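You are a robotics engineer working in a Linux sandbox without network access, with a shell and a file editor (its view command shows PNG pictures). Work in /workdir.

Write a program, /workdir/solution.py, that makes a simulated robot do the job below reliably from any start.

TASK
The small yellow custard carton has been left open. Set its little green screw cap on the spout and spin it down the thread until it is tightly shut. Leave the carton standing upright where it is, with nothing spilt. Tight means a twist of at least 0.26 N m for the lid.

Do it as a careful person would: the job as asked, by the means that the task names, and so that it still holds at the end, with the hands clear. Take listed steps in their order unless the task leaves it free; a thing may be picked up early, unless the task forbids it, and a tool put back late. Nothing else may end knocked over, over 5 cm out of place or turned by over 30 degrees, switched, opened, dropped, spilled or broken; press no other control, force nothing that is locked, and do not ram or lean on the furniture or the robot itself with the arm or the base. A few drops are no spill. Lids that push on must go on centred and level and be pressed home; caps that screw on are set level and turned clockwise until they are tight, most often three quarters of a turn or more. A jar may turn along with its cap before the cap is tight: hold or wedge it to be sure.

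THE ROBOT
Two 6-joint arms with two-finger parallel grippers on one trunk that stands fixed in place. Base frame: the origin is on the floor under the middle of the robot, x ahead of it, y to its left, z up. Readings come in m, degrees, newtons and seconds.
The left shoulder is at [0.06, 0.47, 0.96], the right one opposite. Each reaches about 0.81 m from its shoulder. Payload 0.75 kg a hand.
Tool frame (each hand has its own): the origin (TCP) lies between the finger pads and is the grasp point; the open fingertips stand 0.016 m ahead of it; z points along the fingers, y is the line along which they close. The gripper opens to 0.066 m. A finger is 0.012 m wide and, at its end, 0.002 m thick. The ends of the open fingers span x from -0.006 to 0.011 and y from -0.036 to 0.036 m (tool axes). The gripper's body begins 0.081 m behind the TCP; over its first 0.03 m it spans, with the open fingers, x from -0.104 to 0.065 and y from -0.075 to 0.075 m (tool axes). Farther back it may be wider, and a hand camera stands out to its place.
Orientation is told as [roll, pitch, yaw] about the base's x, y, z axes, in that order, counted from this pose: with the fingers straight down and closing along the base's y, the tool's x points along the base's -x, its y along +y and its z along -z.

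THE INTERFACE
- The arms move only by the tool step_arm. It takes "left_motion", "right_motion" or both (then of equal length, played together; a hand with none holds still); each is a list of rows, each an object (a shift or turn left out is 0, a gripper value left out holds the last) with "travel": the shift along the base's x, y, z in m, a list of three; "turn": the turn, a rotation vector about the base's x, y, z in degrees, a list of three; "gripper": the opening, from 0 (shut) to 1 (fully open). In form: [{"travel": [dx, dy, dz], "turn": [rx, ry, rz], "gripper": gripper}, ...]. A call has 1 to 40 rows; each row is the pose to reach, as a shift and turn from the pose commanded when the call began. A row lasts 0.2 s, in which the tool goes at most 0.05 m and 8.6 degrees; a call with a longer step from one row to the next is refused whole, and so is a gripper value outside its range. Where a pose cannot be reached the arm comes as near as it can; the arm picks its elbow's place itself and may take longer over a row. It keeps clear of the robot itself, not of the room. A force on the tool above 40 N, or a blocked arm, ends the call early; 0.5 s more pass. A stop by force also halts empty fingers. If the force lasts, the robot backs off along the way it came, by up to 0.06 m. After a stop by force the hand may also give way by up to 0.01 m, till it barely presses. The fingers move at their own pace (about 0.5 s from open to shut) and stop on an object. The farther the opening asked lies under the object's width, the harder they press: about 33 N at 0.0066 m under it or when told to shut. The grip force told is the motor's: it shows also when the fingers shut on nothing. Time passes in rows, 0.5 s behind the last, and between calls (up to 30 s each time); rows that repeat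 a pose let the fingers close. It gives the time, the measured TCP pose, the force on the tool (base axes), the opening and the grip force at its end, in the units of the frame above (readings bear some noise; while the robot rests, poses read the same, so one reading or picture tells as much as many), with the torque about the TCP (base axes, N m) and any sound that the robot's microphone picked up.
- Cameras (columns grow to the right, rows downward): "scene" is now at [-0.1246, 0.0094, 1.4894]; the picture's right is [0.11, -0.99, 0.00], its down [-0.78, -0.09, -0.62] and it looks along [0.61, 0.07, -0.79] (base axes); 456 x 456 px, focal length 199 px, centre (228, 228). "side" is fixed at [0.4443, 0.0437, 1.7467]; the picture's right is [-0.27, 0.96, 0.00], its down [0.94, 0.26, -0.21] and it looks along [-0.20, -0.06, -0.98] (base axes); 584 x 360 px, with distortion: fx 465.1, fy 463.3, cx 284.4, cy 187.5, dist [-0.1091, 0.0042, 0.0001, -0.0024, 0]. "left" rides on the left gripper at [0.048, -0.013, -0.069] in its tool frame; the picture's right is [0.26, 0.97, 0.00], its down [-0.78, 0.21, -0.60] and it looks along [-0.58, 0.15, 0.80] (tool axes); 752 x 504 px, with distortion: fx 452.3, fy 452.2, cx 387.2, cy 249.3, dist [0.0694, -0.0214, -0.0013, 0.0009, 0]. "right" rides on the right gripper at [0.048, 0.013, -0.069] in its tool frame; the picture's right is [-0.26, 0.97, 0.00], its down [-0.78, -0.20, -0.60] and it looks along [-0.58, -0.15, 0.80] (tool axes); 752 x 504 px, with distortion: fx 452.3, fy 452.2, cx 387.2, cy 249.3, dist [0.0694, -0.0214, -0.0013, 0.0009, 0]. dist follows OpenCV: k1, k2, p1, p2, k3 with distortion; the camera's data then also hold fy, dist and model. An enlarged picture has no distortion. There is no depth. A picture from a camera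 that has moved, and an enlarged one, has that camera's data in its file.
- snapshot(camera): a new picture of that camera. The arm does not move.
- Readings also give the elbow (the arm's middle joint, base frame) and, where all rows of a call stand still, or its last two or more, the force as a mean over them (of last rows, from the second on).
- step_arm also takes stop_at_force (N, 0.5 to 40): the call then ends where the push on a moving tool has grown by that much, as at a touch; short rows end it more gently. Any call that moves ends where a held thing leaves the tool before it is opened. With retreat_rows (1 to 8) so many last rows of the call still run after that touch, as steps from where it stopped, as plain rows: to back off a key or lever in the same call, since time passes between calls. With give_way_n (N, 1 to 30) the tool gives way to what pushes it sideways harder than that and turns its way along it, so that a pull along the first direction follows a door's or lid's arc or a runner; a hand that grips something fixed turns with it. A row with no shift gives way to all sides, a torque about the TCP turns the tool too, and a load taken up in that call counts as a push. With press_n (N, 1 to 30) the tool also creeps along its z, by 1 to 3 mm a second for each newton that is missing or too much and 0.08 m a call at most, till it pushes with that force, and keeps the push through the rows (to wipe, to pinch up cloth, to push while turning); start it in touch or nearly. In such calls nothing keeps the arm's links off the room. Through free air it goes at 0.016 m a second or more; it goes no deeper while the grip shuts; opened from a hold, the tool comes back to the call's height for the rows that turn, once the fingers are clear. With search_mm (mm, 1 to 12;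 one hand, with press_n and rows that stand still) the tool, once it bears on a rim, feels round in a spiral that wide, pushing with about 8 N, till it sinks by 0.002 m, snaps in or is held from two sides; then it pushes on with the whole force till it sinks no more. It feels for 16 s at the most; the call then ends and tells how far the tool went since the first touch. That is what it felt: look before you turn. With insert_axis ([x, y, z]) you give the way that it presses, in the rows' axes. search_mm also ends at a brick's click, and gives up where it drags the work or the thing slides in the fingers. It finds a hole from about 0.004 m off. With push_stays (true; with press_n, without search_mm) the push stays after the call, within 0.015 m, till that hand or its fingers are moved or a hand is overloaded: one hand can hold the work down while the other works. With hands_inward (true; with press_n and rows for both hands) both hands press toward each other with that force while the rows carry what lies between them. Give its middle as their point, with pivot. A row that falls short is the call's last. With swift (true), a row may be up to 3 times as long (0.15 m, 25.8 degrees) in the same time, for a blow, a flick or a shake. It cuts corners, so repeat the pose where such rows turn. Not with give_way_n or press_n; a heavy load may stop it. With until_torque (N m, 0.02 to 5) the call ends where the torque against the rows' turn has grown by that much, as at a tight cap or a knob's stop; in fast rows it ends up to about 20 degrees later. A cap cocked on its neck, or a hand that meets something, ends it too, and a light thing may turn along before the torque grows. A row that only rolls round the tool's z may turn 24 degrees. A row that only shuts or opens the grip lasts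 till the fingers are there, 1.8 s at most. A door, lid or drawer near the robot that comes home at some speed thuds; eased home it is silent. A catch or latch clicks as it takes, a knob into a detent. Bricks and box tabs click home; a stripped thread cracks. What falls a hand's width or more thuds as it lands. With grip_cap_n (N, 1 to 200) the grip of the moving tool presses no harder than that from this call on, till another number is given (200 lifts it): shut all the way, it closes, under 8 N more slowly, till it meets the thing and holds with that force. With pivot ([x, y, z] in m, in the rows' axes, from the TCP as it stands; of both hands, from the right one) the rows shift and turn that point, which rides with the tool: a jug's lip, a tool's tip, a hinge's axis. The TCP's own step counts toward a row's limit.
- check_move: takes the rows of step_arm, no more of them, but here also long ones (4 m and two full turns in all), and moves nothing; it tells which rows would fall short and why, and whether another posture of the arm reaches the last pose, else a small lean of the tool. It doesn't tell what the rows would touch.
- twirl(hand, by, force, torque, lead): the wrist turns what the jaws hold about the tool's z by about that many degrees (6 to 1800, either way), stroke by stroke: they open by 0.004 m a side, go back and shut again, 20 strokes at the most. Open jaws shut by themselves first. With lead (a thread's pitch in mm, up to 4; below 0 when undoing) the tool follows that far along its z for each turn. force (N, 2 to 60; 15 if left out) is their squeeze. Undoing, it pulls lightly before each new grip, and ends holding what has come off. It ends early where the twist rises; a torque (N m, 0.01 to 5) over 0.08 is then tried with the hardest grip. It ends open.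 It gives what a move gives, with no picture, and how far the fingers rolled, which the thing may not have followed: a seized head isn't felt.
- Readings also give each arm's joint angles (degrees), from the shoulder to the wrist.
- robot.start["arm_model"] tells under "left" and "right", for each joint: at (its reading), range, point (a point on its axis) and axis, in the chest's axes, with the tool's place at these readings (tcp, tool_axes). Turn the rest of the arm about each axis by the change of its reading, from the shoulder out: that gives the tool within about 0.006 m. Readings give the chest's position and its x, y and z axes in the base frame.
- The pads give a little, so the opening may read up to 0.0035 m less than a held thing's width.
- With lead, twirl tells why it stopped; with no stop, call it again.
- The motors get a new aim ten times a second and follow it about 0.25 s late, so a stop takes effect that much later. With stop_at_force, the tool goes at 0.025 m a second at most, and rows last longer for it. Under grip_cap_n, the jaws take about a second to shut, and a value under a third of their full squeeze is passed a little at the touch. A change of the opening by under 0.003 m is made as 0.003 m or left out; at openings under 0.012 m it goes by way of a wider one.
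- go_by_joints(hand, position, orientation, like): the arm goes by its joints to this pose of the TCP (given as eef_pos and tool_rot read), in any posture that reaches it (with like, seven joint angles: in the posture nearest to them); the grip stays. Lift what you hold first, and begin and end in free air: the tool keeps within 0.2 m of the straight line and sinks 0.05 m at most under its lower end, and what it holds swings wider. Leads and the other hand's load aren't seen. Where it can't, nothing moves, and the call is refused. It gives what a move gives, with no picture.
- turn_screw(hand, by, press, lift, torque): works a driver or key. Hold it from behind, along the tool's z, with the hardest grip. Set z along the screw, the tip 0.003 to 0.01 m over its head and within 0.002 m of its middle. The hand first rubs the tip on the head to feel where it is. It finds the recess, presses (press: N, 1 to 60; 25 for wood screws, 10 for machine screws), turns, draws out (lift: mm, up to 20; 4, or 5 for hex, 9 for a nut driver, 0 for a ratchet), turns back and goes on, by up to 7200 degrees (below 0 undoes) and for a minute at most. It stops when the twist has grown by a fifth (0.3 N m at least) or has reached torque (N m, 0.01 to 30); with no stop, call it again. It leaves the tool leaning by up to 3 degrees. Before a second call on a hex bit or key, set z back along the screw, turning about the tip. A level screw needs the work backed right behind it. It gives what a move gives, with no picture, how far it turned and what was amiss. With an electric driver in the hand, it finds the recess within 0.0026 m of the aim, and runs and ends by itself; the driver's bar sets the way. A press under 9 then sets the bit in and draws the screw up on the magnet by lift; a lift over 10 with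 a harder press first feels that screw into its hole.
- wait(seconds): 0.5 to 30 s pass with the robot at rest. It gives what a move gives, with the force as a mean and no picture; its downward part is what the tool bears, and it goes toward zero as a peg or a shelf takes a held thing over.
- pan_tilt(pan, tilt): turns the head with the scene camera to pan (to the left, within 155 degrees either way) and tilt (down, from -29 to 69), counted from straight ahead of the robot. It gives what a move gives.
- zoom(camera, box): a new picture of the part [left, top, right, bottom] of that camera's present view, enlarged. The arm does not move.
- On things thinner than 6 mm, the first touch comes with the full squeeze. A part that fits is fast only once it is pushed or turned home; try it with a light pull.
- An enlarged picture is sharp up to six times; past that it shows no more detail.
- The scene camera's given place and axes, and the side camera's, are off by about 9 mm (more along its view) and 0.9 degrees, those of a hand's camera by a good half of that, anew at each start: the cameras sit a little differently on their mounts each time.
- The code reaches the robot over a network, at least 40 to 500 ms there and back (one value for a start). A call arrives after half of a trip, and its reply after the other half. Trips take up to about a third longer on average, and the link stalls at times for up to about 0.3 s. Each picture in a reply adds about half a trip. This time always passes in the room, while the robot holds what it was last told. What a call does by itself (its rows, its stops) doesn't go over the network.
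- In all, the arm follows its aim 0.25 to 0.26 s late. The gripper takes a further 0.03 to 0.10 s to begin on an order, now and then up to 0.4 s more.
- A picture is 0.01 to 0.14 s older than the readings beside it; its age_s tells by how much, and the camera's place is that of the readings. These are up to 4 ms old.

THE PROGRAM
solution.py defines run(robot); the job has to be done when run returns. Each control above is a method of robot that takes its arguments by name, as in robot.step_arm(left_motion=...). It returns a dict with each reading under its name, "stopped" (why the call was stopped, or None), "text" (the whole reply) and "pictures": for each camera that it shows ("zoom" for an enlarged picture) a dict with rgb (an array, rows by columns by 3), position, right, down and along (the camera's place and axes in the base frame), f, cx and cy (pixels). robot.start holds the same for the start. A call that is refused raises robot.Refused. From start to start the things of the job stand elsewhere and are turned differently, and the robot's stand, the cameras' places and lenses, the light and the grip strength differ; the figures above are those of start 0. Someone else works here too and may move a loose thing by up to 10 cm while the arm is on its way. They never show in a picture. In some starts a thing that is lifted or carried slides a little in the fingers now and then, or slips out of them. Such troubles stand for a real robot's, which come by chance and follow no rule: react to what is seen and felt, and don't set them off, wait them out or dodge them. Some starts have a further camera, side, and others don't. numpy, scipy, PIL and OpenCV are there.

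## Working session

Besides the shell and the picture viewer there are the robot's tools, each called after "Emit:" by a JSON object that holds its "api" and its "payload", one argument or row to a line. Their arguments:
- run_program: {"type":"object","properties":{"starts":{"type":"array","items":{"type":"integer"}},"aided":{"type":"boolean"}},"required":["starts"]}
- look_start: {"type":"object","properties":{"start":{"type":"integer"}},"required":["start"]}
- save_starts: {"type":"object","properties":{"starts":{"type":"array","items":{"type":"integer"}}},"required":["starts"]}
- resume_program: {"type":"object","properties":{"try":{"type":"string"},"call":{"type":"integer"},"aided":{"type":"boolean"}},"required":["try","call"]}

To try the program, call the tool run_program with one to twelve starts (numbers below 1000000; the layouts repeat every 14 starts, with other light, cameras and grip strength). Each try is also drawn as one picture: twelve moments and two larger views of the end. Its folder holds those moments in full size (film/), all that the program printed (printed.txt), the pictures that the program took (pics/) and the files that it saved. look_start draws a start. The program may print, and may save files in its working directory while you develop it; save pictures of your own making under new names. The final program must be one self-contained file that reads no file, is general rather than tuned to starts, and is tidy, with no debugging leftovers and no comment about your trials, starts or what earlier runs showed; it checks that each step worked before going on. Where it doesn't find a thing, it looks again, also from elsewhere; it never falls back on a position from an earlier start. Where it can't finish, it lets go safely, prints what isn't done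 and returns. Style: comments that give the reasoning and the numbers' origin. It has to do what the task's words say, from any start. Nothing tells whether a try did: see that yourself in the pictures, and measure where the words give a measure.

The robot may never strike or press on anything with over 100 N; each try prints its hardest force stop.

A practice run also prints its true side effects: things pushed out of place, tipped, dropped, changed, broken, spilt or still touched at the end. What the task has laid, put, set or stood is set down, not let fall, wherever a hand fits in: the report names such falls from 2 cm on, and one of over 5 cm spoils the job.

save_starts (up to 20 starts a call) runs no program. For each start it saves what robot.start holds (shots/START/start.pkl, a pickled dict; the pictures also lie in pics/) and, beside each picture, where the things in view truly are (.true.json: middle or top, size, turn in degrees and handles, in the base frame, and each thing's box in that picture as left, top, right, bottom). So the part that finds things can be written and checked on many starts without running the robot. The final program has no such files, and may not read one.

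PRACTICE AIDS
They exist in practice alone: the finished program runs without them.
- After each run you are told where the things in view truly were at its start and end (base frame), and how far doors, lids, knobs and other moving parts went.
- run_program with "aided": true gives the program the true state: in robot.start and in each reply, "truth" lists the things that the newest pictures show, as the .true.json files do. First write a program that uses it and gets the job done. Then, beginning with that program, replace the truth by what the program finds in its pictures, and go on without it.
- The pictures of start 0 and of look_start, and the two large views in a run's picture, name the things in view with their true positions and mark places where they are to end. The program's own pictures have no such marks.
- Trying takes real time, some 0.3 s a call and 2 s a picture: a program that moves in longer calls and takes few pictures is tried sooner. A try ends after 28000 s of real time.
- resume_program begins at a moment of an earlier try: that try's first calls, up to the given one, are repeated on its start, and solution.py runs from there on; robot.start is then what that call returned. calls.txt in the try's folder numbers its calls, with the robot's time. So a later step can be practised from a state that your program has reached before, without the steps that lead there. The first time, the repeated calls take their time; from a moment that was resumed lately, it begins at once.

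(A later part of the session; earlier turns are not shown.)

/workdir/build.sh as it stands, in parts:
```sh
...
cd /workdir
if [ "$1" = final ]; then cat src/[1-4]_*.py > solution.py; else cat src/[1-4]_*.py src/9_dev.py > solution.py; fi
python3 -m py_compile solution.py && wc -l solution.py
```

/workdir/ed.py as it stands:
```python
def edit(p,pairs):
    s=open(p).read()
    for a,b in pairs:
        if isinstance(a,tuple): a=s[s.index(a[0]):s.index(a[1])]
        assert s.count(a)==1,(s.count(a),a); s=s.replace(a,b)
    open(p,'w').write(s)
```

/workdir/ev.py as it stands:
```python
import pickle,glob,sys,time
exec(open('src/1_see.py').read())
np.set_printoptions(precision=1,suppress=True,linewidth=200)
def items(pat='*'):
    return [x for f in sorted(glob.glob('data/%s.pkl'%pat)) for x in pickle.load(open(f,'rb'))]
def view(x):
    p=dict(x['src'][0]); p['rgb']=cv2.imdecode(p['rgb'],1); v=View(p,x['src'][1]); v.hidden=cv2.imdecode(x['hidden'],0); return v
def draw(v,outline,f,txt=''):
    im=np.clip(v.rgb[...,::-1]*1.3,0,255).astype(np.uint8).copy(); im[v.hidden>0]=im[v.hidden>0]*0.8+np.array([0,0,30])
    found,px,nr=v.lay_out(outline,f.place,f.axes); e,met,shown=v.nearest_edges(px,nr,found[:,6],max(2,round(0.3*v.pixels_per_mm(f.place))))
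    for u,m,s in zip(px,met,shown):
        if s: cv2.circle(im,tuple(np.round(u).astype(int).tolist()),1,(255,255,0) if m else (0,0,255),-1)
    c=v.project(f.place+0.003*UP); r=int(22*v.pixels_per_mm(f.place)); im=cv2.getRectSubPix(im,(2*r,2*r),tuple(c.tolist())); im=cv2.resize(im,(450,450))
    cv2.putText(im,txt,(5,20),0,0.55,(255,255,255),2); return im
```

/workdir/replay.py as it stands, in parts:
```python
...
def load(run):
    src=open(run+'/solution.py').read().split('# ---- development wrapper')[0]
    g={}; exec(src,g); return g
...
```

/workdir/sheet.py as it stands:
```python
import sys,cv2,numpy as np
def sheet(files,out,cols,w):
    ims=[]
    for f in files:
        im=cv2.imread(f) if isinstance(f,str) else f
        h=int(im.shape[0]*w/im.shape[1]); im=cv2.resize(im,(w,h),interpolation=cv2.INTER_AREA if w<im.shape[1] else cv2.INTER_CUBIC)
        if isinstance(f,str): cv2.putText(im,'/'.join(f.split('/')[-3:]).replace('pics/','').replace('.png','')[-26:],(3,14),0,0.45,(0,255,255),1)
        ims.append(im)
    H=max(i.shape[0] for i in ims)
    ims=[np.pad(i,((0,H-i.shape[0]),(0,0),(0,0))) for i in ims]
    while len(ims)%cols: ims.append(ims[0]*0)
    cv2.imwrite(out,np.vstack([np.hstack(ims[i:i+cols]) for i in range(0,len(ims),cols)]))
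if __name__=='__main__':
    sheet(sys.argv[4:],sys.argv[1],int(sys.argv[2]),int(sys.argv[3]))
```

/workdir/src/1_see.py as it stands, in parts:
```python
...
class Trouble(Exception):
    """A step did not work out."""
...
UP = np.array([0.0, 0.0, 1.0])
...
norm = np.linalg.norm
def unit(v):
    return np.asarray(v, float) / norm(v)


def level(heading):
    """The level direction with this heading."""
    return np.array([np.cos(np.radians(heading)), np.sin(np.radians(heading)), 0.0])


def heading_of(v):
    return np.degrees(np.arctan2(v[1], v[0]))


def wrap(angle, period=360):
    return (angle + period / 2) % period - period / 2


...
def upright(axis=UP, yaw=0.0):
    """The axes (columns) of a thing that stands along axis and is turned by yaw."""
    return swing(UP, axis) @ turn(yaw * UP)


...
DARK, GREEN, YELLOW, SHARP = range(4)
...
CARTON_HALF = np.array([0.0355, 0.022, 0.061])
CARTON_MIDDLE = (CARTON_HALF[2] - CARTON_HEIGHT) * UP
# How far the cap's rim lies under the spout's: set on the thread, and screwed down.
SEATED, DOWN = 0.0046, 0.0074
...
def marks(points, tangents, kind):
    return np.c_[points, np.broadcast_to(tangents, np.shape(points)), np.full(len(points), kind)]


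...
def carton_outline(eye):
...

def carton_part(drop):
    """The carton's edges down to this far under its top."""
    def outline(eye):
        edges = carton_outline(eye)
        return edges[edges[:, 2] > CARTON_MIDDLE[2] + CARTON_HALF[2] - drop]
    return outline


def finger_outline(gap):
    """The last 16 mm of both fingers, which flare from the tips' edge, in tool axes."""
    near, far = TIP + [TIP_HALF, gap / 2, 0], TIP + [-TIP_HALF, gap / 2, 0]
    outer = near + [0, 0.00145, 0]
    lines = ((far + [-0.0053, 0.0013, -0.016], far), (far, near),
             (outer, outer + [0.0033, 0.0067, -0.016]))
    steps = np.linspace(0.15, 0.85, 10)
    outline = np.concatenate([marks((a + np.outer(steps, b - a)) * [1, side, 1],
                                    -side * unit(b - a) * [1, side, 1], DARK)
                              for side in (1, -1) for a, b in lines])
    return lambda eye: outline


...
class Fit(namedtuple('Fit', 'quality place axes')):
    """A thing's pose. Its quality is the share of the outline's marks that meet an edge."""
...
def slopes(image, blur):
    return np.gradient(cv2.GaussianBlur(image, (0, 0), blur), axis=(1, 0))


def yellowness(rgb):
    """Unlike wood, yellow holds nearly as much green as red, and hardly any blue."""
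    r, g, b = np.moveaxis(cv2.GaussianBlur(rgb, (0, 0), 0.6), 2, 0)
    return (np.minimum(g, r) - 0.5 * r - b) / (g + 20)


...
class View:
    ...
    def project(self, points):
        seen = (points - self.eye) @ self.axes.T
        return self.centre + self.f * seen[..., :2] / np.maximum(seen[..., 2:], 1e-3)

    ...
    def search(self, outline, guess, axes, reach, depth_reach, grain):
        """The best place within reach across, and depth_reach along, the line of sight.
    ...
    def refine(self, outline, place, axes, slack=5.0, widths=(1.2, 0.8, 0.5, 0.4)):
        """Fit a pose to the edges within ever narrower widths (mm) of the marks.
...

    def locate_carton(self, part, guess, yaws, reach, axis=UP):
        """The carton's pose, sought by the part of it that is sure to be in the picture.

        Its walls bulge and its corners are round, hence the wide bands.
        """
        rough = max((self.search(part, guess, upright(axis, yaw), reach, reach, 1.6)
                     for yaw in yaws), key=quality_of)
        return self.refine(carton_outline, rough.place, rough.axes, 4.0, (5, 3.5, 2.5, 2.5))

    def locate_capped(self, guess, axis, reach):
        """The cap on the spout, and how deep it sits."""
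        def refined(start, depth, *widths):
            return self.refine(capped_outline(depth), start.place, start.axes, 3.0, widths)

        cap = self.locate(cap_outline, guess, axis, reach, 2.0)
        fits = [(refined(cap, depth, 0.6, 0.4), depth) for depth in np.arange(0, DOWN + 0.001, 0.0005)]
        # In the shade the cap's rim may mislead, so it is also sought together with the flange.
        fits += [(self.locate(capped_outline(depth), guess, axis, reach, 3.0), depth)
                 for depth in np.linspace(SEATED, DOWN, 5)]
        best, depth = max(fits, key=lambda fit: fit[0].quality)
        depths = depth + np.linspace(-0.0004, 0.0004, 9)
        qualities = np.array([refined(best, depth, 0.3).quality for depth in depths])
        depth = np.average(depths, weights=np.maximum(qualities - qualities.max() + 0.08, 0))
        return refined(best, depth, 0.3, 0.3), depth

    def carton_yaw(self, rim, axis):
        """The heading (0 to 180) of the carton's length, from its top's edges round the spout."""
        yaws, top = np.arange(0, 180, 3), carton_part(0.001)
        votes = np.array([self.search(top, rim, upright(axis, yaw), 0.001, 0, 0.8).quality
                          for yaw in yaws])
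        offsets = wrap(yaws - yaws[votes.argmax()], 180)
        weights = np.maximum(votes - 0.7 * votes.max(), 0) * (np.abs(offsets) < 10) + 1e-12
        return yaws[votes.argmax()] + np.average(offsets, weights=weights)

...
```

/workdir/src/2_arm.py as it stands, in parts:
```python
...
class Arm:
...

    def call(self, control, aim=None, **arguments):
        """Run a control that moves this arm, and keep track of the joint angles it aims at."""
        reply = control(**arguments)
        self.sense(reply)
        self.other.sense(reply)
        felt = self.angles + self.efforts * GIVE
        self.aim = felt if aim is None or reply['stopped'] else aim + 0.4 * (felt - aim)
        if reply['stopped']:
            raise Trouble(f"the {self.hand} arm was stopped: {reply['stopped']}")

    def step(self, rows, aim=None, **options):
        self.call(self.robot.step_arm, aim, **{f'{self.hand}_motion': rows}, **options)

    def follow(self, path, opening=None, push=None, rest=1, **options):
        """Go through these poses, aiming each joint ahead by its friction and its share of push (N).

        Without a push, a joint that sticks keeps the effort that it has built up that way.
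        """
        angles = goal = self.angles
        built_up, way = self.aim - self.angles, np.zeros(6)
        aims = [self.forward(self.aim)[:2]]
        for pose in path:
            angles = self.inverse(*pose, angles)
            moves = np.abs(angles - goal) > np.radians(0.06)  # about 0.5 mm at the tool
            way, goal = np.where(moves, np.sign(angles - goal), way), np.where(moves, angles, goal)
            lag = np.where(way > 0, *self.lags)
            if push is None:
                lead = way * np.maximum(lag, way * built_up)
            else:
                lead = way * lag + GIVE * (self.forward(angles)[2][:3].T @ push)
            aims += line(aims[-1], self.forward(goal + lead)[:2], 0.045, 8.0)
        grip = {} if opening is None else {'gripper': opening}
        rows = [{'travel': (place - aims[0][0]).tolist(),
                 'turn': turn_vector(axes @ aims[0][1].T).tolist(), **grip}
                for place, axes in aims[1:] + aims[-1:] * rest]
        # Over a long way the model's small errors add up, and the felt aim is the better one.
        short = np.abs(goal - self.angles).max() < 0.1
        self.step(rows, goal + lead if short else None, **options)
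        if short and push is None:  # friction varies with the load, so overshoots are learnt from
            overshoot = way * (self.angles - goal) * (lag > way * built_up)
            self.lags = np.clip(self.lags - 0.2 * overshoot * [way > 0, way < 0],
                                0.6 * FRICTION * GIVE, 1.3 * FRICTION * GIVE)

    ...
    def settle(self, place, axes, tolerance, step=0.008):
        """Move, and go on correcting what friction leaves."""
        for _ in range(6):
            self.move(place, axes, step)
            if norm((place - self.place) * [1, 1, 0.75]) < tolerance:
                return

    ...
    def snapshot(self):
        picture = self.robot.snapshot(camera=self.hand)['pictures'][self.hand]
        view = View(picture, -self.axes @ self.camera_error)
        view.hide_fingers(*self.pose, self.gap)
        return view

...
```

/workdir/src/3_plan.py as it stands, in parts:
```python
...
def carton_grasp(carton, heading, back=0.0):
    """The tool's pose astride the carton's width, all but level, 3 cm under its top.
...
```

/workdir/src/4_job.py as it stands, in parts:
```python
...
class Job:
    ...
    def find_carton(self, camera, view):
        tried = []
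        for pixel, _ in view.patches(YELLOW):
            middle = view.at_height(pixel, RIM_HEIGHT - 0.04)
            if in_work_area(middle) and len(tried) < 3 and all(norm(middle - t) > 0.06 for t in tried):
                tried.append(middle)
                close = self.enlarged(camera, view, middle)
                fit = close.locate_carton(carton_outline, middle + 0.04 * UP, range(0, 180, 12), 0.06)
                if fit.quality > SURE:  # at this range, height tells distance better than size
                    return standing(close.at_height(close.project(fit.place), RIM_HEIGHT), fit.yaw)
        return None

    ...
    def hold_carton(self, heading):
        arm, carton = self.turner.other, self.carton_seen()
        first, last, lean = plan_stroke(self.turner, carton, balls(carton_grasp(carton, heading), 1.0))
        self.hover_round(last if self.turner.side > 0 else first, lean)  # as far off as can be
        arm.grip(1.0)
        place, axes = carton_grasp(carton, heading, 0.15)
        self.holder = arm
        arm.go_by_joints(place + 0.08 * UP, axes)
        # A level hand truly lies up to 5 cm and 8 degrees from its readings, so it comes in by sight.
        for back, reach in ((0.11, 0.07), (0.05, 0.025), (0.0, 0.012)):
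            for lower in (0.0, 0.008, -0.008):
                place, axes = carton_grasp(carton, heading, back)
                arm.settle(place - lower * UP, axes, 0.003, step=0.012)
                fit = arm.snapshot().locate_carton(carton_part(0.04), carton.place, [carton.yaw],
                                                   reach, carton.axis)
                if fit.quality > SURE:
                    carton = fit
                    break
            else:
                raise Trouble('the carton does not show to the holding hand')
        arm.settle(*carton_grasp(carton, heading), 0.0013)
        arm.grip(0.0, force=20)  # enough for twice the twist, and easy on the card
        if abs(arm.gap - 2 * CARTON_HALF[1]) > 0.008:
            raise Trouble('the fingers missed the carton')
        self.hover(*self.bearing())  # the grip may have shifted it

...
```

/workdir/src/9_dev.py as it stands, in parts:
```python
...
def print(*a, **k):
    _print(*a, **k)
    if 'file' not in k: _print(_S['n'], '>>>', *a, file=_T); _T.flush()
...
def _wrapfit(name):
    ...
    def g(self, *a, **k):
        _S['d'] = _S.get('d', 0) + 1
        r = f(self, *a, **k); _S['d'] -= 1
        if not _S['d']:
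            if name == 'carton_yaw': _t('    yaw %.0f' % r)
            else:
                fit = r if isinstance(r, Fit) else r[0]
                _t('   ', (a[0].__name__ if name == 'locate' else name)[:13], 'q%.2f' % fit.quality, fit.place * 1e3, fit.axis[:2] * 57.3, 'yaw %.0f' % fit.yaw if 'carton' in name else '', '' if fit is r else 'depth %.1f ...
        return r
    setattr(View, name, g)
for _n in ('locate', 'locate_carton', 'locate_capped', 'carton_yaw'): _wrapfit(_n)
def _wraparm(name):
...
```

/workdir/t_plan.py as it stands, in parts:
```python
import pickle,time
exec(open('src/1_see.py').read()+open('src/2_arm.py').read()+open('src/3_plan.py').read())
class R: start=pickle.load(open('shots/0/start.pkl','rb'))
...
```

```bash
cd /workdir && cat > t_ct2.py <<'E'
exec(open('ev.py').read())
from multiprocessing import Pool
X=[x for x in pickle.load(open('data/x_carton.pk','rb')) if x['args'][0]!='carton_outline']
FL=[float(a) for a in sys.argv[1:]]
def part(eye):
    e=carton_part(0.04)(eye); e[(e[:,5]==0)&(e[:,6]==YELLOW),6]=4; return e
def f(i):
    x=X[i]; out=[]
    for fl in FL:
        v=view(x); v.edges.append(slopes(-np.maximum(yellowness(v.rgb),fl),1.0))
        _,guess,yaws,reach,axis=x['args']
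        true=x['place'].copy()
        if '1042' in x['run']: true[2]=1.018
        axes=upright(axis,yaws[0])
        good=v.search(part,true,axes,0.006,0.02,1.6)
        bad=max((v.search(part,true+axes[:,2]*dz,axes,0.006,0.02,1.6) for dz in (-0.018,-0.028,-0.038,-0.048,-0.058,0.018,0.028)),key=quality_of)
        fit=v.locate_carton(part,guess,yaws,reach,axis)
        out.append((good.quality,bad.quality,(bad.place-good.place)[2],fit))
    return out
with Pool(2) as p: R=p.map(f,range(len(X)))
for j,fl in enumerate(FL): print(fl,np.percentile([r[j][0]-r[j][1] for r in R],[0,2,5,25,50]).round(2).tolist())
for r,x in zip(R,X):
    if min(a[0]-a[1] for a in r)<0.06 or max(norm(a[3].place-r[0][3].place) for a in r)>0.005:
        print(x['run'],x['call'],*['| %.2f %.2f dz%.0f q%.2f %s'%(a[0],a[1],a[2]*1e3,a[3].quality,a[3].place*1e3) for a in r])
E
time python3 t_ct2.py -9 -0.1 0
```

```text
-9.0 [-0.21, -0.02, 0.07, 0.13, 0.2]
-0.1 [-0.12, 0.03, 0.08, 0.14, 0.2]
0.0 [-0.1, -0.02, 0.04, 0.09, 0.16]
024_start9 123 | 0.67 0.50 dz-26 q0.93 [ 553.6  130.4 1031. ] | 0.59 0.46 dz-12 q0.93 [ 553.6  130.4 1031. ] | 0.48 0.42 dz-12 q0.93 [ 553.6  130.4 1031. ]
024_start9 162 | 0.59 0.61 dz-13 q0.64 [ 543.6  128.1 1039.6] | 0.54 0.43 dz-13 q0.94 [ 543.3  114.6 1028.4] | 0.47 0.39 dz-13 q0.94 [ 543.3  114.6 1028.4]
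024_start9 187 | 0.68 0.51 dz-16 q0.92 [ 553.2  129.5 1031.3] | 0.59 0.47 dz-14 q0.92 [ 553.2  129.5 1031.3] | 0.50 0.44 dz-16 q0.92 [ 553.2  129.5 1031.3]
024_start9 216 | 0.71 0.61 dz-26 q0.91 [ 546.4  114.4 1024.5] | 0.60 0.52 dz-41 q0.91 [ 546.4  114.4 1024.5] | 0.54 0.48 dz-41 q0.91 [ 546.4  114.4 1024.5]
025_start17 68 | 0.55 0.54 dz-34 q0.80 [ 450.   129.3 1034.1] | 0.48 0.43 dz-31 q0.80 [ 450.   129.3 1034.1] | 0.44 0.43 dz-31 q0.74 [ 454.6  157.3 1043. ]
025_start17 70 | 0.50 0.52 dz-36 q0.80 [ 456.2  143.  1039.8] | 0.45 0.40 dz-38 q0.80 [ 456.2  143.  1039.8] | 0.42 0.37 dz-30 q0.80 [ 456.2  143.  1039.8]
025_start19 103 | 0.69 0.54 dz-19 q0.86 [ 427.2  170.9 1024.4] | 0.61 0.47 dz-14 q0.89 [ 427.7  171.2 1024.5] | 0.50 0.41 dz-16 q0.81 [ 428.   174.1 1029. ]
025_start20 80 | 0.61 0.52 dz-29 q0.81 [ 467.3  103.6 1017.7] | 0.56 0.46 dz-23 q0.81 [ 467.3  103.6 1017.7] | 0.51 0.45 dz-23 q0.81 [ 467.3  103.6 1017.7]
025_start20 82 | 0.65 0.58 dz-12 q0.78 [ 472.8   94.6 1020.7] | 0.55 0.54 dz-12 q0.61 [ 471.4   84.6 1004.7] | 0.43 0.48 dz-10 q0.67 [ 473.1   95.1 1009.6]
025_start24 306 | 0.75 0.47 dz-16 q0.90 [ 449.2  127.5 1020.7] | 0.70 0.47 dz-16 q0.81 [ 455.5  129.7 1022. ] | 0.65 0.47 dz-16 q0.81 [ 455.5  129.7 1022. ]
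025_start25 161 | 0.78 0.64 dz-26 q0.89 [ 425.6  186.5 1038.2] | 0.70 0.55 dz-14 q0.89 [ 425.6  186.5 1038.2] | 0.62 0.53 dz-36 q0.85 [ 426.4  194.6 1040.8]
025_start27 43 | 0.65 0.53 dz-31 q0.90 [ 557.5  150.5 1034. ] | 0.61 0.49 dz-28 q0.90 [ 557.5  150.5 1034. ] | 0.52 0.46 dz-49 q0.90 [ 557.5  150.5 1034. ]
026_start27 42 | 0.68 0.54 dz-30 q0.90 [ 550.4  146.7 1029.4] | 0.64 0.51 dz-31 q0.89 [ 550.4  146.7 1029.2] | 0.53 0.49 dz-29 q0.89 [ 550.4  146.7 1029.2]
026_start33 103 | 0.56 0.46 dz-32 q0.81 [ 439.7  195.8 1027.6] | 0.48 0.38 dz-39 q0.81 [ 439.7  195.8 1027.6] | 0.42 0.38 dz-39 q0.81 [ 439.7  195.8 1027.6]
026_start33 107 | 0.66 0.50 dz-13 q0.71 [ 431.1  171.9 1022.7] | 0.61 0.45 dz-13 q0.71 [ 431.1  171.9 1022.7] | 0.51 0.40 dz-19 q0.77 [ 434.3  177.9 1028.4]
026_start36 122 | 0.57 0.47 dz-27 q0.79 [ 426.7  193.7 1034.8] | 0.50 0.40 dz-30 q0.84 [ 437.5  218.6 1042.5] | 0.45 0.40 dz-34 q0.84 [ 437.5  218.6 1042.5]
026_start36 124 | 0.53 0.40 dz-16 q0.68 [ 428.7  195.5 1034.7] | 0.48 0.36 dz-16 q0.71 [ 430.   200.5 1037.3] | 0.45 0.36 dz-18 q0.71 [ 430.   200.5 1037.3]
026_start41 45 | 0.69 0.54 dz-28 q0.91 [ 557.8  152.7 1033.8] | 0.64 0.52 dz-28 q0.91 [ 557.8  152.7 1033.8] | 0.54 0.49 dz-41 q0.91 [ 557.8  152.7 1033.8]
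026_start41 49 | 0.66 0.44 dz-13 q0.82 [ 540.2  150.3 1032.9] | 0.56 0.44 dz-13 q0.82 [ 540.2  150.3 1032.9] | 0.50 0.44 dz-13 q0.82 [ 540.2  150.3 1032.9]
027_start1042 123 | 0.60 0.52 dz-29 q0.88 [478.  108.5 991.6] | 0.56 0.44 dz-24 q0.83 [ 476.9  115.7 1017.3] | 0.51 0.44 dz-24 q0.83 [ 476.9  115.7 1017.3]
027_start1042 125 | 0.40 0.60 dz-40 q0.82 [481.6 102.8 971.3] | 0.37 0.49 dz-27 q0.73 [481.5 102.7 976.3] | 0.36 0.46 dz-29 q0.85 [481.2 103.3 993.3]
027_start1042 132 | 0.32 0.41 dz-14 q0.77 [479.2  92.1 965.2] | 0.32 0.33 dz-9 q0.80 [480.5  94.3 964.3] | 0.32 0.33 dz-9 q0.80 [480.5  94.3 964.3]
027_start2043 152 | 0.63 0.51 dz-32 q0.85 [ 551.   149.4 1035.5] | 0.59 0.47 dz-32 q0.90 [ 557.4  152.4 1035. ] | 0.48 0.45 dz-48 q0.85 [ 551.   149.4 1035.5]
027_start3044 98 | 0.50 0.42 dz-24 q0.75 [ 466.4   87.5 1018.6] | 0.40 0.33 dz-19 q0.70 [ 466.5   86.8 1018. ] | 0.30 0.33 dz-17 q0.70 [ 466.5   86.8 1018. ]
027_start380049 98 | 0.59 0.48 dz-32 q0.72 [ 430.8  176.4 1023.4] | 0.48 0.39 dz-30 q0.84 [ 436.4  193.9 1027.2] | 0.43 0.39 dz-30 q0.84 [ 436.4  193.9 1027.2]
027_start4045 44 | 0.75 0.56 dz-24 q0.96 [ 549.   147.6 1029.8] | 0.67 0.54 dz-34 q0.96 [ 549.   147.6 1029.8] | 0.55 0.52 dz-34 q0.96 [ 549.   147.6 1029.8]
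real	0m59.840s
user	1m54.317s
sys	0m2.279s
```

```bash
cd /workdir && cat > t_flap.py <<'E'
exec(open('ev.py').read())
import sheet
X=[x for x in pickle.load(open('data/x_carton.pk','rb')) if x['args'][0]!='carton_outline' and x['q']>0.88 and '1042' not in x['run']]
G={0.07:[],0.025:[],0.012:[]}
ys,zs=np.meshgrid(np.arange(-35,35,0.125)*1e-3,np.arange(0,-70,-0.125)*1e-3)
for x in X:
    v=view(x); A=x['axes']; s=np.sign((v.eye-x['place'])@A[:,0])
    P=x['place']+np.stack([s*0.0355+0*ys,s*ys,zs],-1)@A.T
    u=v.project(P).astype(np.float32); im=cv2.remap(v.rgb,u[...,0],u[...,1],cv2.INTER_LINEAR)
    G[x['args'][3]].append(im)
L=[]
for k,g in G.items():
    for im in (np.mean(g,0),g[len(g)//2]):
        im=np.clip(im[...,::-1]*1.3,0,255).astype(np.uint8).copy()
        for t in range(0,560,80): im[t,::4]=(255,0,0); im[::4,(t+40)%560]=(255,0,0)
        L.append(im)
sheet.sheet([L[i] for i in (0,2,4,1,3,5)],'v/a.png',3,560)
E
python3 t_flap.py
```

```text
(no output)
```

View /workdir/v/a.png

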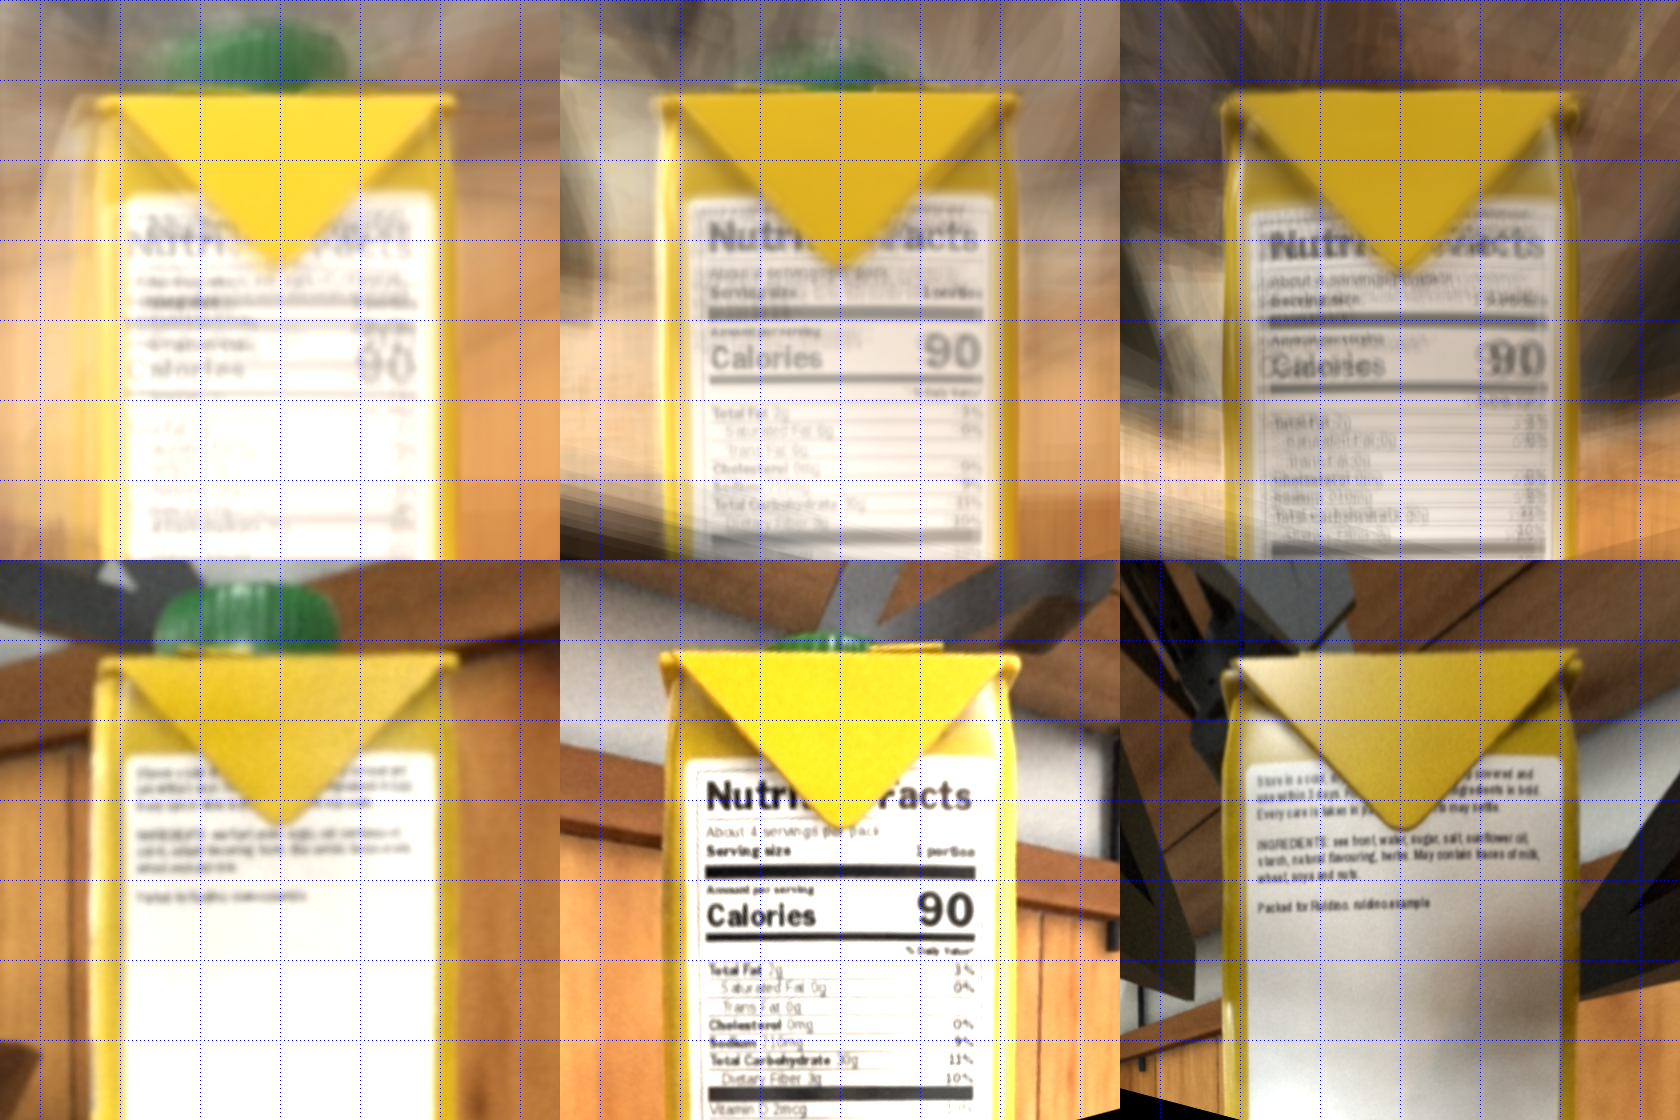

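```bash
cd /workdir && cat > t_ct3.py <<'E'
exec(open('ev.py').read())
from multiprocessing import Pool
import sheet
X=[x for x in pickle.load(open('data/x_carton.pk','rb')) if x['args'][0]!='carton_outline']
LABEL=np.array([(-0.019,-0.09),(-0.019,-0.0247),(-0.0095,-0.0247),(0,-0.0343),(0.0095,-0.0247),(0.019,-0.0247),(0.019,-0.09)])
def label_outline(eye):
    corners=np.insert(LABEL,0,CARTON_HALF[0],axis=1)*[np.sign(eye[0]),np.sign(eye[0]),1]
    steps=np.linspace(0.15,0.85,8)
    o=[marks(a+np.outer(steps if abs(a[2]-b[2])<0.02 else np.linspace(0.05,0.95,14),b-a),unit(b-a),YELLOW) for a,b in zip(corners,corners[1:])]
    return np.concatenate(o)
def f(i):
    x=X[i]; v=view(x)
    _,guess,yaws,reach,axis=x['args']
    if '1042' in x['run']: guess=guess.copy(); guess[2]=1.02
    axes=upright(UP if reach>0.05 else axis,yaws[0])
    rough=v.search(label_outline,guess,axes,reach,reach,1.2)
    bad=max((v.search(label_outline,rough.place+axes[:,2]*dz,axes,0.006,0.02,1.2) for dz in (-0.018,-0.028,-0.038,-0.048,-0.058,0.018,0.028)),key=quality_of)
    fit=v.refine(label_outline,rough.place,rough.axes,8.0,(3,2,1.2,0.8))
    return rough,bad,fit
if __name__=='__main__':
  with Pool(2) as p: R=p.map(f,range(len(X)))
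  print(np.percentile([r[0].quality-r[1].quality for r in R],[0,2,5,25,50]).round(2).tolist(),np.percentile([r[2].quality for r in R],[0,2,5,25,50]).round(2).tolist())
  for r,x in zip(R,X):
    fit=r[2]; v=np.array(x['src'][0]['along']); h=heading_of(v); h=fit.yaw+wrap(h-fit.yaw+90,360)//180*180; c,s=level(h)[:2]; a=fit.axis[:2]*57.3
    if x['args'][3]>0.05: print('\n',x['run'][:14].ljust(14),end='')
    print('|%.2f %.2f q%.2f %s al%4.1f ac%4.1f y%3.0f'%(r[0].quality,r[1].quality,fit.quality,(fit.place*1e3).round().astype(int),a@[c,s],a@[-s,c],wrap(fit.yaw-(x['carton']['yaw'] if x['carton'] else heading_of(x['axes'][:,0])),180)),end='')
E
time python3 t_ct3.py
```

```text
[0.13, 0.25, 0.29, 0.37, 0.41] [0.48, 0.75, 0.79, 0.91, 0.96]

 024_start14   |0.71 0.30 q0.96 [ 427   94 1019] al 1.0 ac-1.4 y  0|0.75 0.33 q0.94 [ 427   97 1020] al 1.9 ac-1.3 y -0|0.72 0.35 q0.84 [ 428   98 1021] al 2.1 ac-1.2 y -0
 024_start9    |0.78 0.39 q0.95 [ 545  108 1026] al-1.4 ac-2.5 y -1|0.73 0.35 q0.94 [ 543  110 1026] al-0.4 ac-2.8 y -2|0.72 0.33 q0.84 [ 543  111 1026] al-0.1 ac-2.8 y -2
 024_start9    |0.80 0.37 q0.92 [ 544  107 1026] al-1.9 ac-2.3 y -1|0.71 0.35 q0.92 [ 543  110 1027] al-0.9 ac-2.7 y -2|0.73 0.32 q0.80 [ 543  111 1026] al-0.3 ac-2.7 y -2
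 024_start9    |0.79 0.37 q0.95 [ 544  106 1026] al-2.2 ac-2.2 y -0|0.70 0.33 q0.92 [ 543  110 1027] al-0.8 ac-2.7 y -1|0.73 0.34 q0.84 [ 543  111 1026] al-0.3 ac-2.7 y -2
 024_start9    |0.80 0.39 q0.92 [ 545  107 1026] al-1.4 ac-2.4 y -1|0.71 0.35 q0.92 [ 543  110 1026] al-0.9 ac-2.7 y -2|0.71 0.32 q0.84 [ 543  111 1026] al-0.2 ac-2.8 y -2
 024_start9    |0.82 0.40 q0.93 [ 545  108 1026] al-1.2 ac-2.5 y -2|0.78 0.37 q0.93 [ 544  110 1026] al-0.2 ac-2.8 y -2|0.72 0.32 q0.80 [ 543  111 1026] al 0.3 ac-2.9 y -2
 025_start15   |0.77 0.30 q0.81 [ 530  -20 1022] al-1.2 ac 2.4 y  0|0.75 0.34 q0.96 [ 532  -23 1022] al-0.3 ac 2.7 y  2|0.74 0.31 q0.75 [ 534  -25 1022] al 1.7 ac 3.0 y  1
 025_start16   |0.85 0.28 q1.00 [ 476   77 1047] al-5.2 ac-4.1 y -5|0.72 0.37 q0.94 [ 470   77 1048] al-6.6 ac-4.8 y -5|0.68 0.28 q0.98 [ 469   79 1043] al-4.2 ac-5.2 y -5
 025_start17   |0.78 0.45 q0.88 [ 451  115 1034] al-2.4 ac 2.3 y  2|0.73 0.37 q0.85 [ 453  117 1032] al-2.3 ac 2.4 y  1|0.37 0.24 q0.48 [ 447  124 1040] al-7.1 ac 6.4 y  9
 025_start18   |0.85 0.49 q0.97 [ 471   80 1037] al-2.4 ac 0.2 y  0|0.80 0.39 q0.94 [ 473   82 1034] al-1.9 ac 0.3 y  1|0.74 0.40 q0.82 [ 475   83 1033] al-1.3 ac 0.5 y  1
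 025_start19   |0.84 0.34 q0.97 [ 429  166 1023] al-0.5 ac-0.3 y -0|0.77 0.40 q0.98 [ 429  167 1024] al-0.9 ac-0.4 y -1|0.75 0.30 q1.00 [ 428  169 1024] al 0.0 ac-0.5 y -1
 025_start20   |0.72 0.32 q0.88 [ 466   69 1016] al-0.5 ac 0.4 y  5|0.62 0.35 q0.83 [ 468   72 1017] al 0.4 ac 0.9 y  4|0.44 0.21 q0.85 [ 473   81 1020] al 2.4 ac-0.1 y  0
 025_start21   |0.56 0.28 q0.95 [ 407  192 1032] al-1.4 ac-5.3 y -1|0.77 0.36 q0.94 [ 405  194 1030] al-0.6 ac-5.3 y -0|0.74 0.36 q0.85 [ 406  195 1029] al 0.2 ac-5.4 y -0
 025_start23   |0.76 0.39 q0.93 [ 546  107 1026] al-2.0 ac-3.0 y -1|0.69 0.35 q0.90 [ 544  110 1027] al-0.7 ac-3.6 y -2|0.71 0.33 q0.82 [ 543  110 1026] al-1.0 ac-3.4 y -2
 025_start24   |0.77 0.31 q0.98 [ 448  115 1022] al-1.1 ac 2.2 y  5|0.78 0.31 q1.00 [ 453  117 1023] al-0.6 ac 1.9 y  2|0.70 0.26 q1.00 [ 455  118 1024] al 0.4 ac 1.6 y  0
 025_start24   |0.77 0.30 q0.94 [ 441  123 1021] al-1.1 ac 1.9 y  5|0.78 0.36 q0.98 [ 445  124 1023] al-0.9 ac 1.9 y  2|0.74 0.29 q1.00 [ 449  125 1023] al 0.6 ac 1.5 y  0
 025_start25   |0.85 0.44 q0.97 [ 426  179 1041] al-3.2 ac-0.4 y -3|0.75 0.32 q0.96 [ 425  181 1038] al-1.8 ac-0.9 y -4|0.66 0.36 q0.84 [ 422  181 1036] al-1.6 ac-1.2 y -3
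 025_start26   |0.84 0.36 q1.00 [ 408   33 1029] al-2.5 ac-2.3 y -5|0.75 0.33 q0.92 [ 411   38 1030] al-2.4 ac-2.8 y -4|0.68 0.29 q1.00 [ 414   41 1028] al-1.0 ac-2.6 y -3
 025_start27   |0.83 0.35 q1.00 [ 543  142 1030] al-0.9 ac-2.9 y -4|0.72 0.37 q1.00 [ 543  147 1032] al-1.6 ac-3.1 y -4|0.69 0.36 q1.00 [ 543  148 1031] al-1.0 ac-3.3 y -4
 026_start21   |0.56 0.29 q0.93 [ 407  194 1031] al-0.8 ac-5.4 y -2|0.77 0.35 q0.90 [ 405  195 1030] al-0.6 ac-5.4 y -1|0.68 0.31 q0.85 [ 406  196 1029] al-0.1 ac-5.3 y -1
 026_start27   |0.85 0.33 q1.00 [ 542  142 1031] al-1.3 ac-2.9 y -3|0.75 0.34 q1.00 [ 544  146 1031] al-1.2 ac-3.1 y -4|0.69 0.30 q1.00 [ 543  148 1029] al-0.7 ac-3.2 y -4
 026_start29   |0.74 0.29 q0.95 [ 531  -21 1017] al 1.0 ac 3.3 y -0|0.76 0.39 q0.94 [ 532  -23 1019] al 1.8 ac 3.2 y -1|0.74 0.34 q0.81 [ 532  -24 1020] al 2.6 ac 3.5 y -1
 026_start30   |0.84 0.30 q1.00 [ 474   77 1048] al-4.7 ac-3.8 y -6|0.71 0.38 q0.94 [ 469   78 1049] al-5.9 ac-4.2 y -6|0.71 0.32 q0.98 [ 467   79 1044] al-4.3 ac-4.6 y -6
 026_start33   |0.81 0.32 q1.00 [ 433  165 1024] al-1.7 ac-0.4 y  1|0.70 0.41 q1.00 [ 433  168 1024] al-1.8 ac-0.6 y -0|0.72 0.27 q0.98 [ 432  169 1023] al-1.3 ac-0.8 y -1
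 026_start36   |0.79 0.36 q1.00 [ 425  188 1038] al-4.6 ac-0.4 y  5|0.77 0.32 q0.98 [ 426  188 1036] al-4.9 ac 0.2 y  5|0.71 0.30 q0.98 [ 429  191 1034] al-4.0 ac-0.3 y  3
 026_start37   |0.77 0.35 q0.95 [ 544  106 1027] al-3.1 ac-2.3 y  1|0.66 0.30 q0.92 [ 544  112 1027] al-1.3 ac-3.1 y -3|0.65 0.30 q0.79 [ 544  112 1026] al-0.9 ac-3.3 y -3
 026_start40   |0.84 0.36 q1.00 [ 409   35 1030] al-3.0 ac-2.3 y -6|0.75 0.35 q0.94 [ 411   40 1030] al-3.3 ac-2.8 y -4|0.73 0.28 q1.00 [ 414   43 1028] al-1.6 ac-2.5 y -4
 026_start41   |0.83 0.34 q1.00 [ 541  142 1032] al-1.4 ac-3.0 y -3|0.75 0.35 q1.00 [ 542  146 1033] al-1.6 ac-3.1 y -3|0.68 0.33 q1.00 [ 542  148 1032] al-1.0 ac-3.4 y -3
 027_start1042 |0.75 0.33 q0.91 [ 476   80 1016] al-0.3 ac 0.3 y  8|0.75 0.44 q0.78 [ 478   90 1018] al 2.5 ac-0.2 y  4|0.54 0.37 q0.53 [ 484   95 1021] al 2.3 ac 0.5 y-12
 027_start17004|0.83 0.45 q0.97 [ 470   81 1037] al-1.7 ac 0.1 y  0|0.73 0.34 q0.96 [ 472   81 1035] al-2.1 ac 0.3 y  4|0.67 0.33 q0.79 [ 474   82 1033] al-1.3 ac 0.3 y -1
 027_start2043 |0.85 0.37 q1.00 [ 542  145 1035] al-1.7 ac-2.7 y -1|0.80 0.36 q1.00 [ 542  148 1035] al-1.8 ac-2.9 y -2|0.75 0.31 q1.00 [ 542  149 1032] al-0.9 ac-2.9 y -2
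 027_start2043 |0.85 0.38 q1.00 [ 542  145 1034] al-1.3 ac-2.7 y -0|0.79 0.32 q0.98 [ 542  147 1033] al-1.9 ac-2.7 y -1|0.72 0.29 q1.00 [ 542  148 1029] al-0.1 ac-2.7 y -2
 027_start2043 |0.85 0.37 q1.00 [ 542  145 1034] al-1.9 ac-2.7 y  0|0.80 0.33 q0.98 [ 542  148 1034] al-2.3 ac-2.8 y -1|0.75 0.30 q1.00 [ 542  149 1030] al-0.4 ac-2.8 y -2
 027_start2043 |0.85 0.37 q1.00 [ 542  144 1034] al-1.9 ac-2.7 y -0|0.80 0.34 q0.98 [ 541  147 1034] al-2.2 ac-2.8 y -2|0.73 0.29 q1.00 [ 542  149 1030] al-0.3 ac-2.7 y -1
 027_start2043 |0.85 0.36 q1.00 [ 541  143 1032] al-1.0 ac-2.7 y -1|0.74 0.33 q1.00 [ 541  148 1034] al-1.3 ac-2.9 y -2|0.66 0.33 q0.87 [ 540  149 1033] al-1.2 ac-3.0 y -2
 027_start3044 |0.76 0.35 q0.93 [ 465   75 1016] al-0.3 ac 0.3 y  0|0.72 0.33 q0.83 [ 467   81 1018] al 0.8 ac 0.0 y -2|0.67 0.31 q0.75 [ 469   85 1020] al 1.8 ac 0.0 y -1
 027_start38   |0.80 0.33 q1.00 [ 446  115 1022] al-1.8 ac 2.9 y  5|0.81 0.32 q1.00 [ 450  117 1022] al-1.1 ac 2.7 y  4|0.78 0.30 q1.00 [ 453  118 1022] al 0.1 ac 2.4 y  0
 027_start38004|0.83 0.33 q1.00 [ 430  161 1024] al-2.2 ac-0.5 y  1|0.79 0.36 q0.98 [ 430  165 1023] al-1.7 ac-0.9 y  1|0.79 0.29 q1.00 [ 430  167 1024] al-0.9 ac-1.1 y  4
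 027_start4045 |0.83 0.32 q1.00 [ 541  143 1033] al-2.1 ac-2.3 y  1|0.72 0.36 q0.96 [ 541  146 1033] al-3.3 ac-2.3 y -1|0.70 0.28 q1.00 [ 542  148 1030] al-0.8 ac-2.6 y -0
 027_start55046|0.85 0.36 q1.00 [ 407   34 1029] al-2.5 ac-2.6 y -5|0.74 0.31 q0.92 [ 410   39 1029] al-2.5 ac-2.9 y -4|0.67 0.33 q0.98 [ 412   42 1028] al-1.1 ac-2.8 y -2
 027_start60047|0.78 0.33 q0.93 [ 530  -23 1018] al 0.3 ac 2.9 y -4|0.79 0.39 q0.94 [ 532  -25 1019] al 2.0 ac 3.1 y -1|0.77 0.38 q0.74 [ 532  -27 1020] al 2.5 ac 3.2 y -2
 027_start99005|0.83 0.31 q1.00 [ 407   33 1029] al-2.1 ac-2.8 y -5|0.71 0.35 q0.98 [ 409   38 1030] al-3.1 ac-3.5 y -5|0.65 0.27 q0.90 [ 412   42 1028] al-1.9 ac-3.3 y -1
real	0m20.789s
user	0m38.972s
sys	0m1.511s
```

```bash
cd /workdir && cat > e5.py <<'E'
from ed import edit
edit('src/1_see.py',[
("# How far the cap's rim lies under",
"""# Width and height along the white label of a narrow face, clockwise; a folded flap juts into it.
LABEL = np.array([(-0.0194, -0.09), (-0.0194, -0.0247), (-0.0095, -0.0247), (0.0, -0.0343),
                  (0.0095, -0.0247), (0.0194, -0.0247), (0.0194, -0.09)])
# How far the cap's rim lies under"""),
(("def carton_part(drop):","def finger_outline"),
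'''def top_outline(eye):
    edges = carton_outline(eye)
    return edges[edges[:, 2] > CARTON_MIDDLE[2] + CARTON_HALF[2] - 0.001]


def label_outline(eye):
    """The label that faces the eye. Unlike the carton's edges, it is crisp on any background."""
    corners = np.insert(LABEL, 0, CARTON_HALF[0], axis=1) * [np.sign(eye[0]), np.sign(eye[0]), 1]
    return np.concatenate([marks(np.linspace(a, b, 11 + int(norm(b - a) / 0.012))[1:-1],
                                 unit(b - a), YELLOW) for a, b in zip(corners, corners[1:])])


'''),
(("    def locate_carton(self, part","    def locate_capped"),
'''    def locate_carton(self, guess, reach):
        """The carton's pose from afar. Its walls bulge and its corners are round, hence the wide bands."""
        rough = max((self.search(carton_outline, guess, upright(UP, yaw), reach, reach, 1.6)
                     for yaw in range(0, 180, 12)), key=quality_of)
        return self.refine(carton_outline, rough.place, rough.axes, 4.0, (5, 3.5, 2.5, 2.5))

    def locate_label(self, guess, reach):
        """The carton's pose from before a narrow face."""
        rough = self.search(label_outline, guess.place, guess.axes, reach, reach, 1.2)
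        return self.refine(label_outline, rough.place, rough.axes, 8.0, (3, 2, 1.2, 0.8))

'''),
("""        yaws, top = np.arange(0, 180, 3), carton_part(0.001)
        votes = np.array([self.search(top, rim,""","""        yaws = np.arange(0, 180, 3)
        votes = np.array([self.search(top_outline, rim,"""),
])
edit('src/2_arm.py',[
("""    def call(self, control, aim=None, **arguments):
        \"\"\"Run a control that moves this arm, and keep track of the joint angles it aims at.\"\"\"
""","""    def call(self, control, aim=None, doubt=1.0, **arguments):
        \"\"\"Run a control that moves this arm, and keep track of the joint angles it aims at.

        The aim that was meant gives way to the one that is felt by a share of doubt. Near a
        straight wrist, though, the force told is off by 10 N and more.
        \"\"\"
"""),
("""        self.aim = felt if aim is None or reply['stopped'] else aim + 0.4 * (felt - aim)
""","""        doubt *= np.interp(abs(np.degrees(self.angles[4])), [10, 25], [0, 1])
        self.aim = felt if aim is None or reply['stopped'] else aim + doubt * (felt - aim)
"""),
("""    def step(self, rows, aim=None, **options):
        self.call(self.robot.step_arm, aim, **{f'{self.hand}_motion': rows}, **options)
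""","""    def step(self, rows, **options):
        self.call(self.robot.step_arm, **{f'{self.hand}_motion': rows}, **options)
"""),
("self.step(rows, goal + lead if short else None, **options)","self.step(rows, aim=goal + lead, doubt=0.4 if short else 1.0, **options)"),
])
edit('src/4_job.py',[
("close.locate_carton(carton_outline, middle + 0.04 * UP, range(0, 180, 12), 0.06)","close.locate_carton(middle + 0.04 * UP, 0.06)"),
("""                fit = arm.snapshot().locate_carton(carton_part(0.04), carton.place, [carton.yaw],
                                                   reach, carton.axis)
""","""                fit = arm.snapshot().locate_label(carton, reach)
"""),
("""        arm.settle(*carton_grasp(carton, heading), 0.0013)
""","""        place, axes = carton_grasp(carton, heading)
        arm.settle(place, axes, 0.0013)
        if norm(place - arm.place) > 0.006:
            raise Trouble('the holding hand does not get astride the carton')
"""),
])
edit('src/9_dev.py',[("('locate', 'locate_carton', 'locate_capped', 'carton_yaw')","('locate', 'locate_carton', 'locate_label', 'locate_capped', 'carton_yaw')"),("if 'carton' in name else ''","if name in ('locate_carton', 'locate_label') else ''")])
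E
python3 e5.py && ./build.sh && cat > t_ct4.py <<'E'
exec(open('ev.py').read())
X=[x for x in pickle.load(open('data/x_carton.pk','rb')) if x['args'][0]!='carton_outline']
Q=[];B=[]
for x in X:
    v=view(x); _,guess,yaws,reach,axis=x['args']
    if reach>0.05: g=Fit(1,guess,upright(UP,yaws[0]))
    fit=g=v.locate_label(g,reach); Q.append(fit.quality)
    B.append(v.locate_label(g._replace(place=g.place-0.04*UP),0.012).quality)
    if reach>0.05: print('\n',x['run'][:14].ljust(14),end='')
    if len(Q)<40 or '1042' in x['run'] or 'start17' in x['run']: print('| q%.2f %s %s'%(fit.quality,(fit.place*1e3).round().astype(int),fit.axis[:2]*57.3),end='')
print(np.percentile(Q,[0,2,5,25,50]).round(2).tolist(),np.percentile(B,[50,90,98,100]).round(2).tolist())
E
python3 t_ct4.py | grep -E '\||\['
```

```text
1413 solution.py
 024_start14   | q0.82 [ 424   94 1021] [ 1.6 -1.6]| q0.93 [ 427   98 1021] [0.9 1.4]| q0.82 [ 428   99 1021] [0.5 2.4]
 024_start9    | q0.92 [ 545  110 1028] [ 2.2 -2.4]| q0.83 [ 544  111 1027] [ 2.8 -1.4]| q0.73 [ 543  112 1027] [ 2.7 -0.7]
 024_start9    | q0.89 [ 543  108 1027] [ 1.9 -3.1]| q0.88 [ 544  111 1028] [ 2.6 -1.5]| q0.75 [ 543  111 1027] [ 2.7 -0.8]
 024_start9    | q0.88 [ 543  107 1027] [ 1.8 -3.3]| q0.84 [ 543  111 1028] [ 2.6 -1.9]| q0.74 [ 543  111 1027] [ 2.7 -0.7]
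 024_start9    | q0.92 [ 544  108 1027] [ 1.9 -3. ]| q0.86 [ 543  111 1027] [ 2.6 -1.6]| q0.73 [ 544  112 1027] [ 2.7 -0.7]
 024_start9    | q0.92 [ 545  110 1027] [ 2.2 -2.1]| q0.93 [ 544  112 1028] [ 2.7 -1. ]| q0.70 [ 543  112 1027] [ 2.9 -0.1]
 025_start15   | q0.77 [ 530  -22 1023] [-1.8  2.9]| q0.90 [ 532  -23 1024] [-1.1  2.9]| q0.79 [ 534  -25 1023] [2.  2.4]
 025_start16   | q0.88 [ 476   78 1049] [ 3.2 -6.8]| q0.88 [ 470   77 1050] [ 3.6 -9.5]| q0.89 [ 468   79 1044] [ 4.2 -6.1]
 025_start17   | q0.85 [ 450  116 1034] [-1.4 -4. ]| q0.86 [ 453  120 1033] [-1.6 -2.8]| q0.74 [ 453  123 1031] [-1.  -0.4]
 025_start18   | q0.94 [ 471   83 1038] [ 0.2 -2.9]| q0.85 [ 473   84 1035] [-0.  -1.9]| q0.78 [ 475   83 1034] [-0.2 -1.7]
 025_start19   | q0.86 [ 428  167 1024] [ 0.4 -1.6]| q0.90 [ 428  167 1025] [ 0.4 -2.4]| q0.97 [ 428  169 1025] [ 0.5 -0.3]
 025_start20   | q0.89 [ 464   67 1016] [-0.2 -1.6]| q0.85 [ 468   73 1018] [-0.8 -0.6]| q0.67 [ 471   78 1019] [-0.9  1. ]
 025_start21   | q0.89 [ 407  195 1033] [ 5.4 -2.1]| q0.93 [ 405  195 1031] [ 5.3 -1. ]| q0.86 [ 406  196 1030] [5.4 0.3]
 027_start1042 | q0.92 [ 474   78 1016] [-0.2 -1.6]| q0.77 [ 478   92 1020] [-0.6  2. ]| q0.94 [ 477   91 1022] [-0.9  2.2]
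 027_start17004| q0.88 [ 470   84 1038] [ 0.1 -2.3]| q0.91 [ 471   82 1036] [-0.1 -3.3]| q0.78 [ 474   82 1034] [ 0.1 -2.1]
 027_start99005[0.67, 0.72, 0.74, 0.86, 0.9] [0.3, 0.51, 0.57, 0.58]
```

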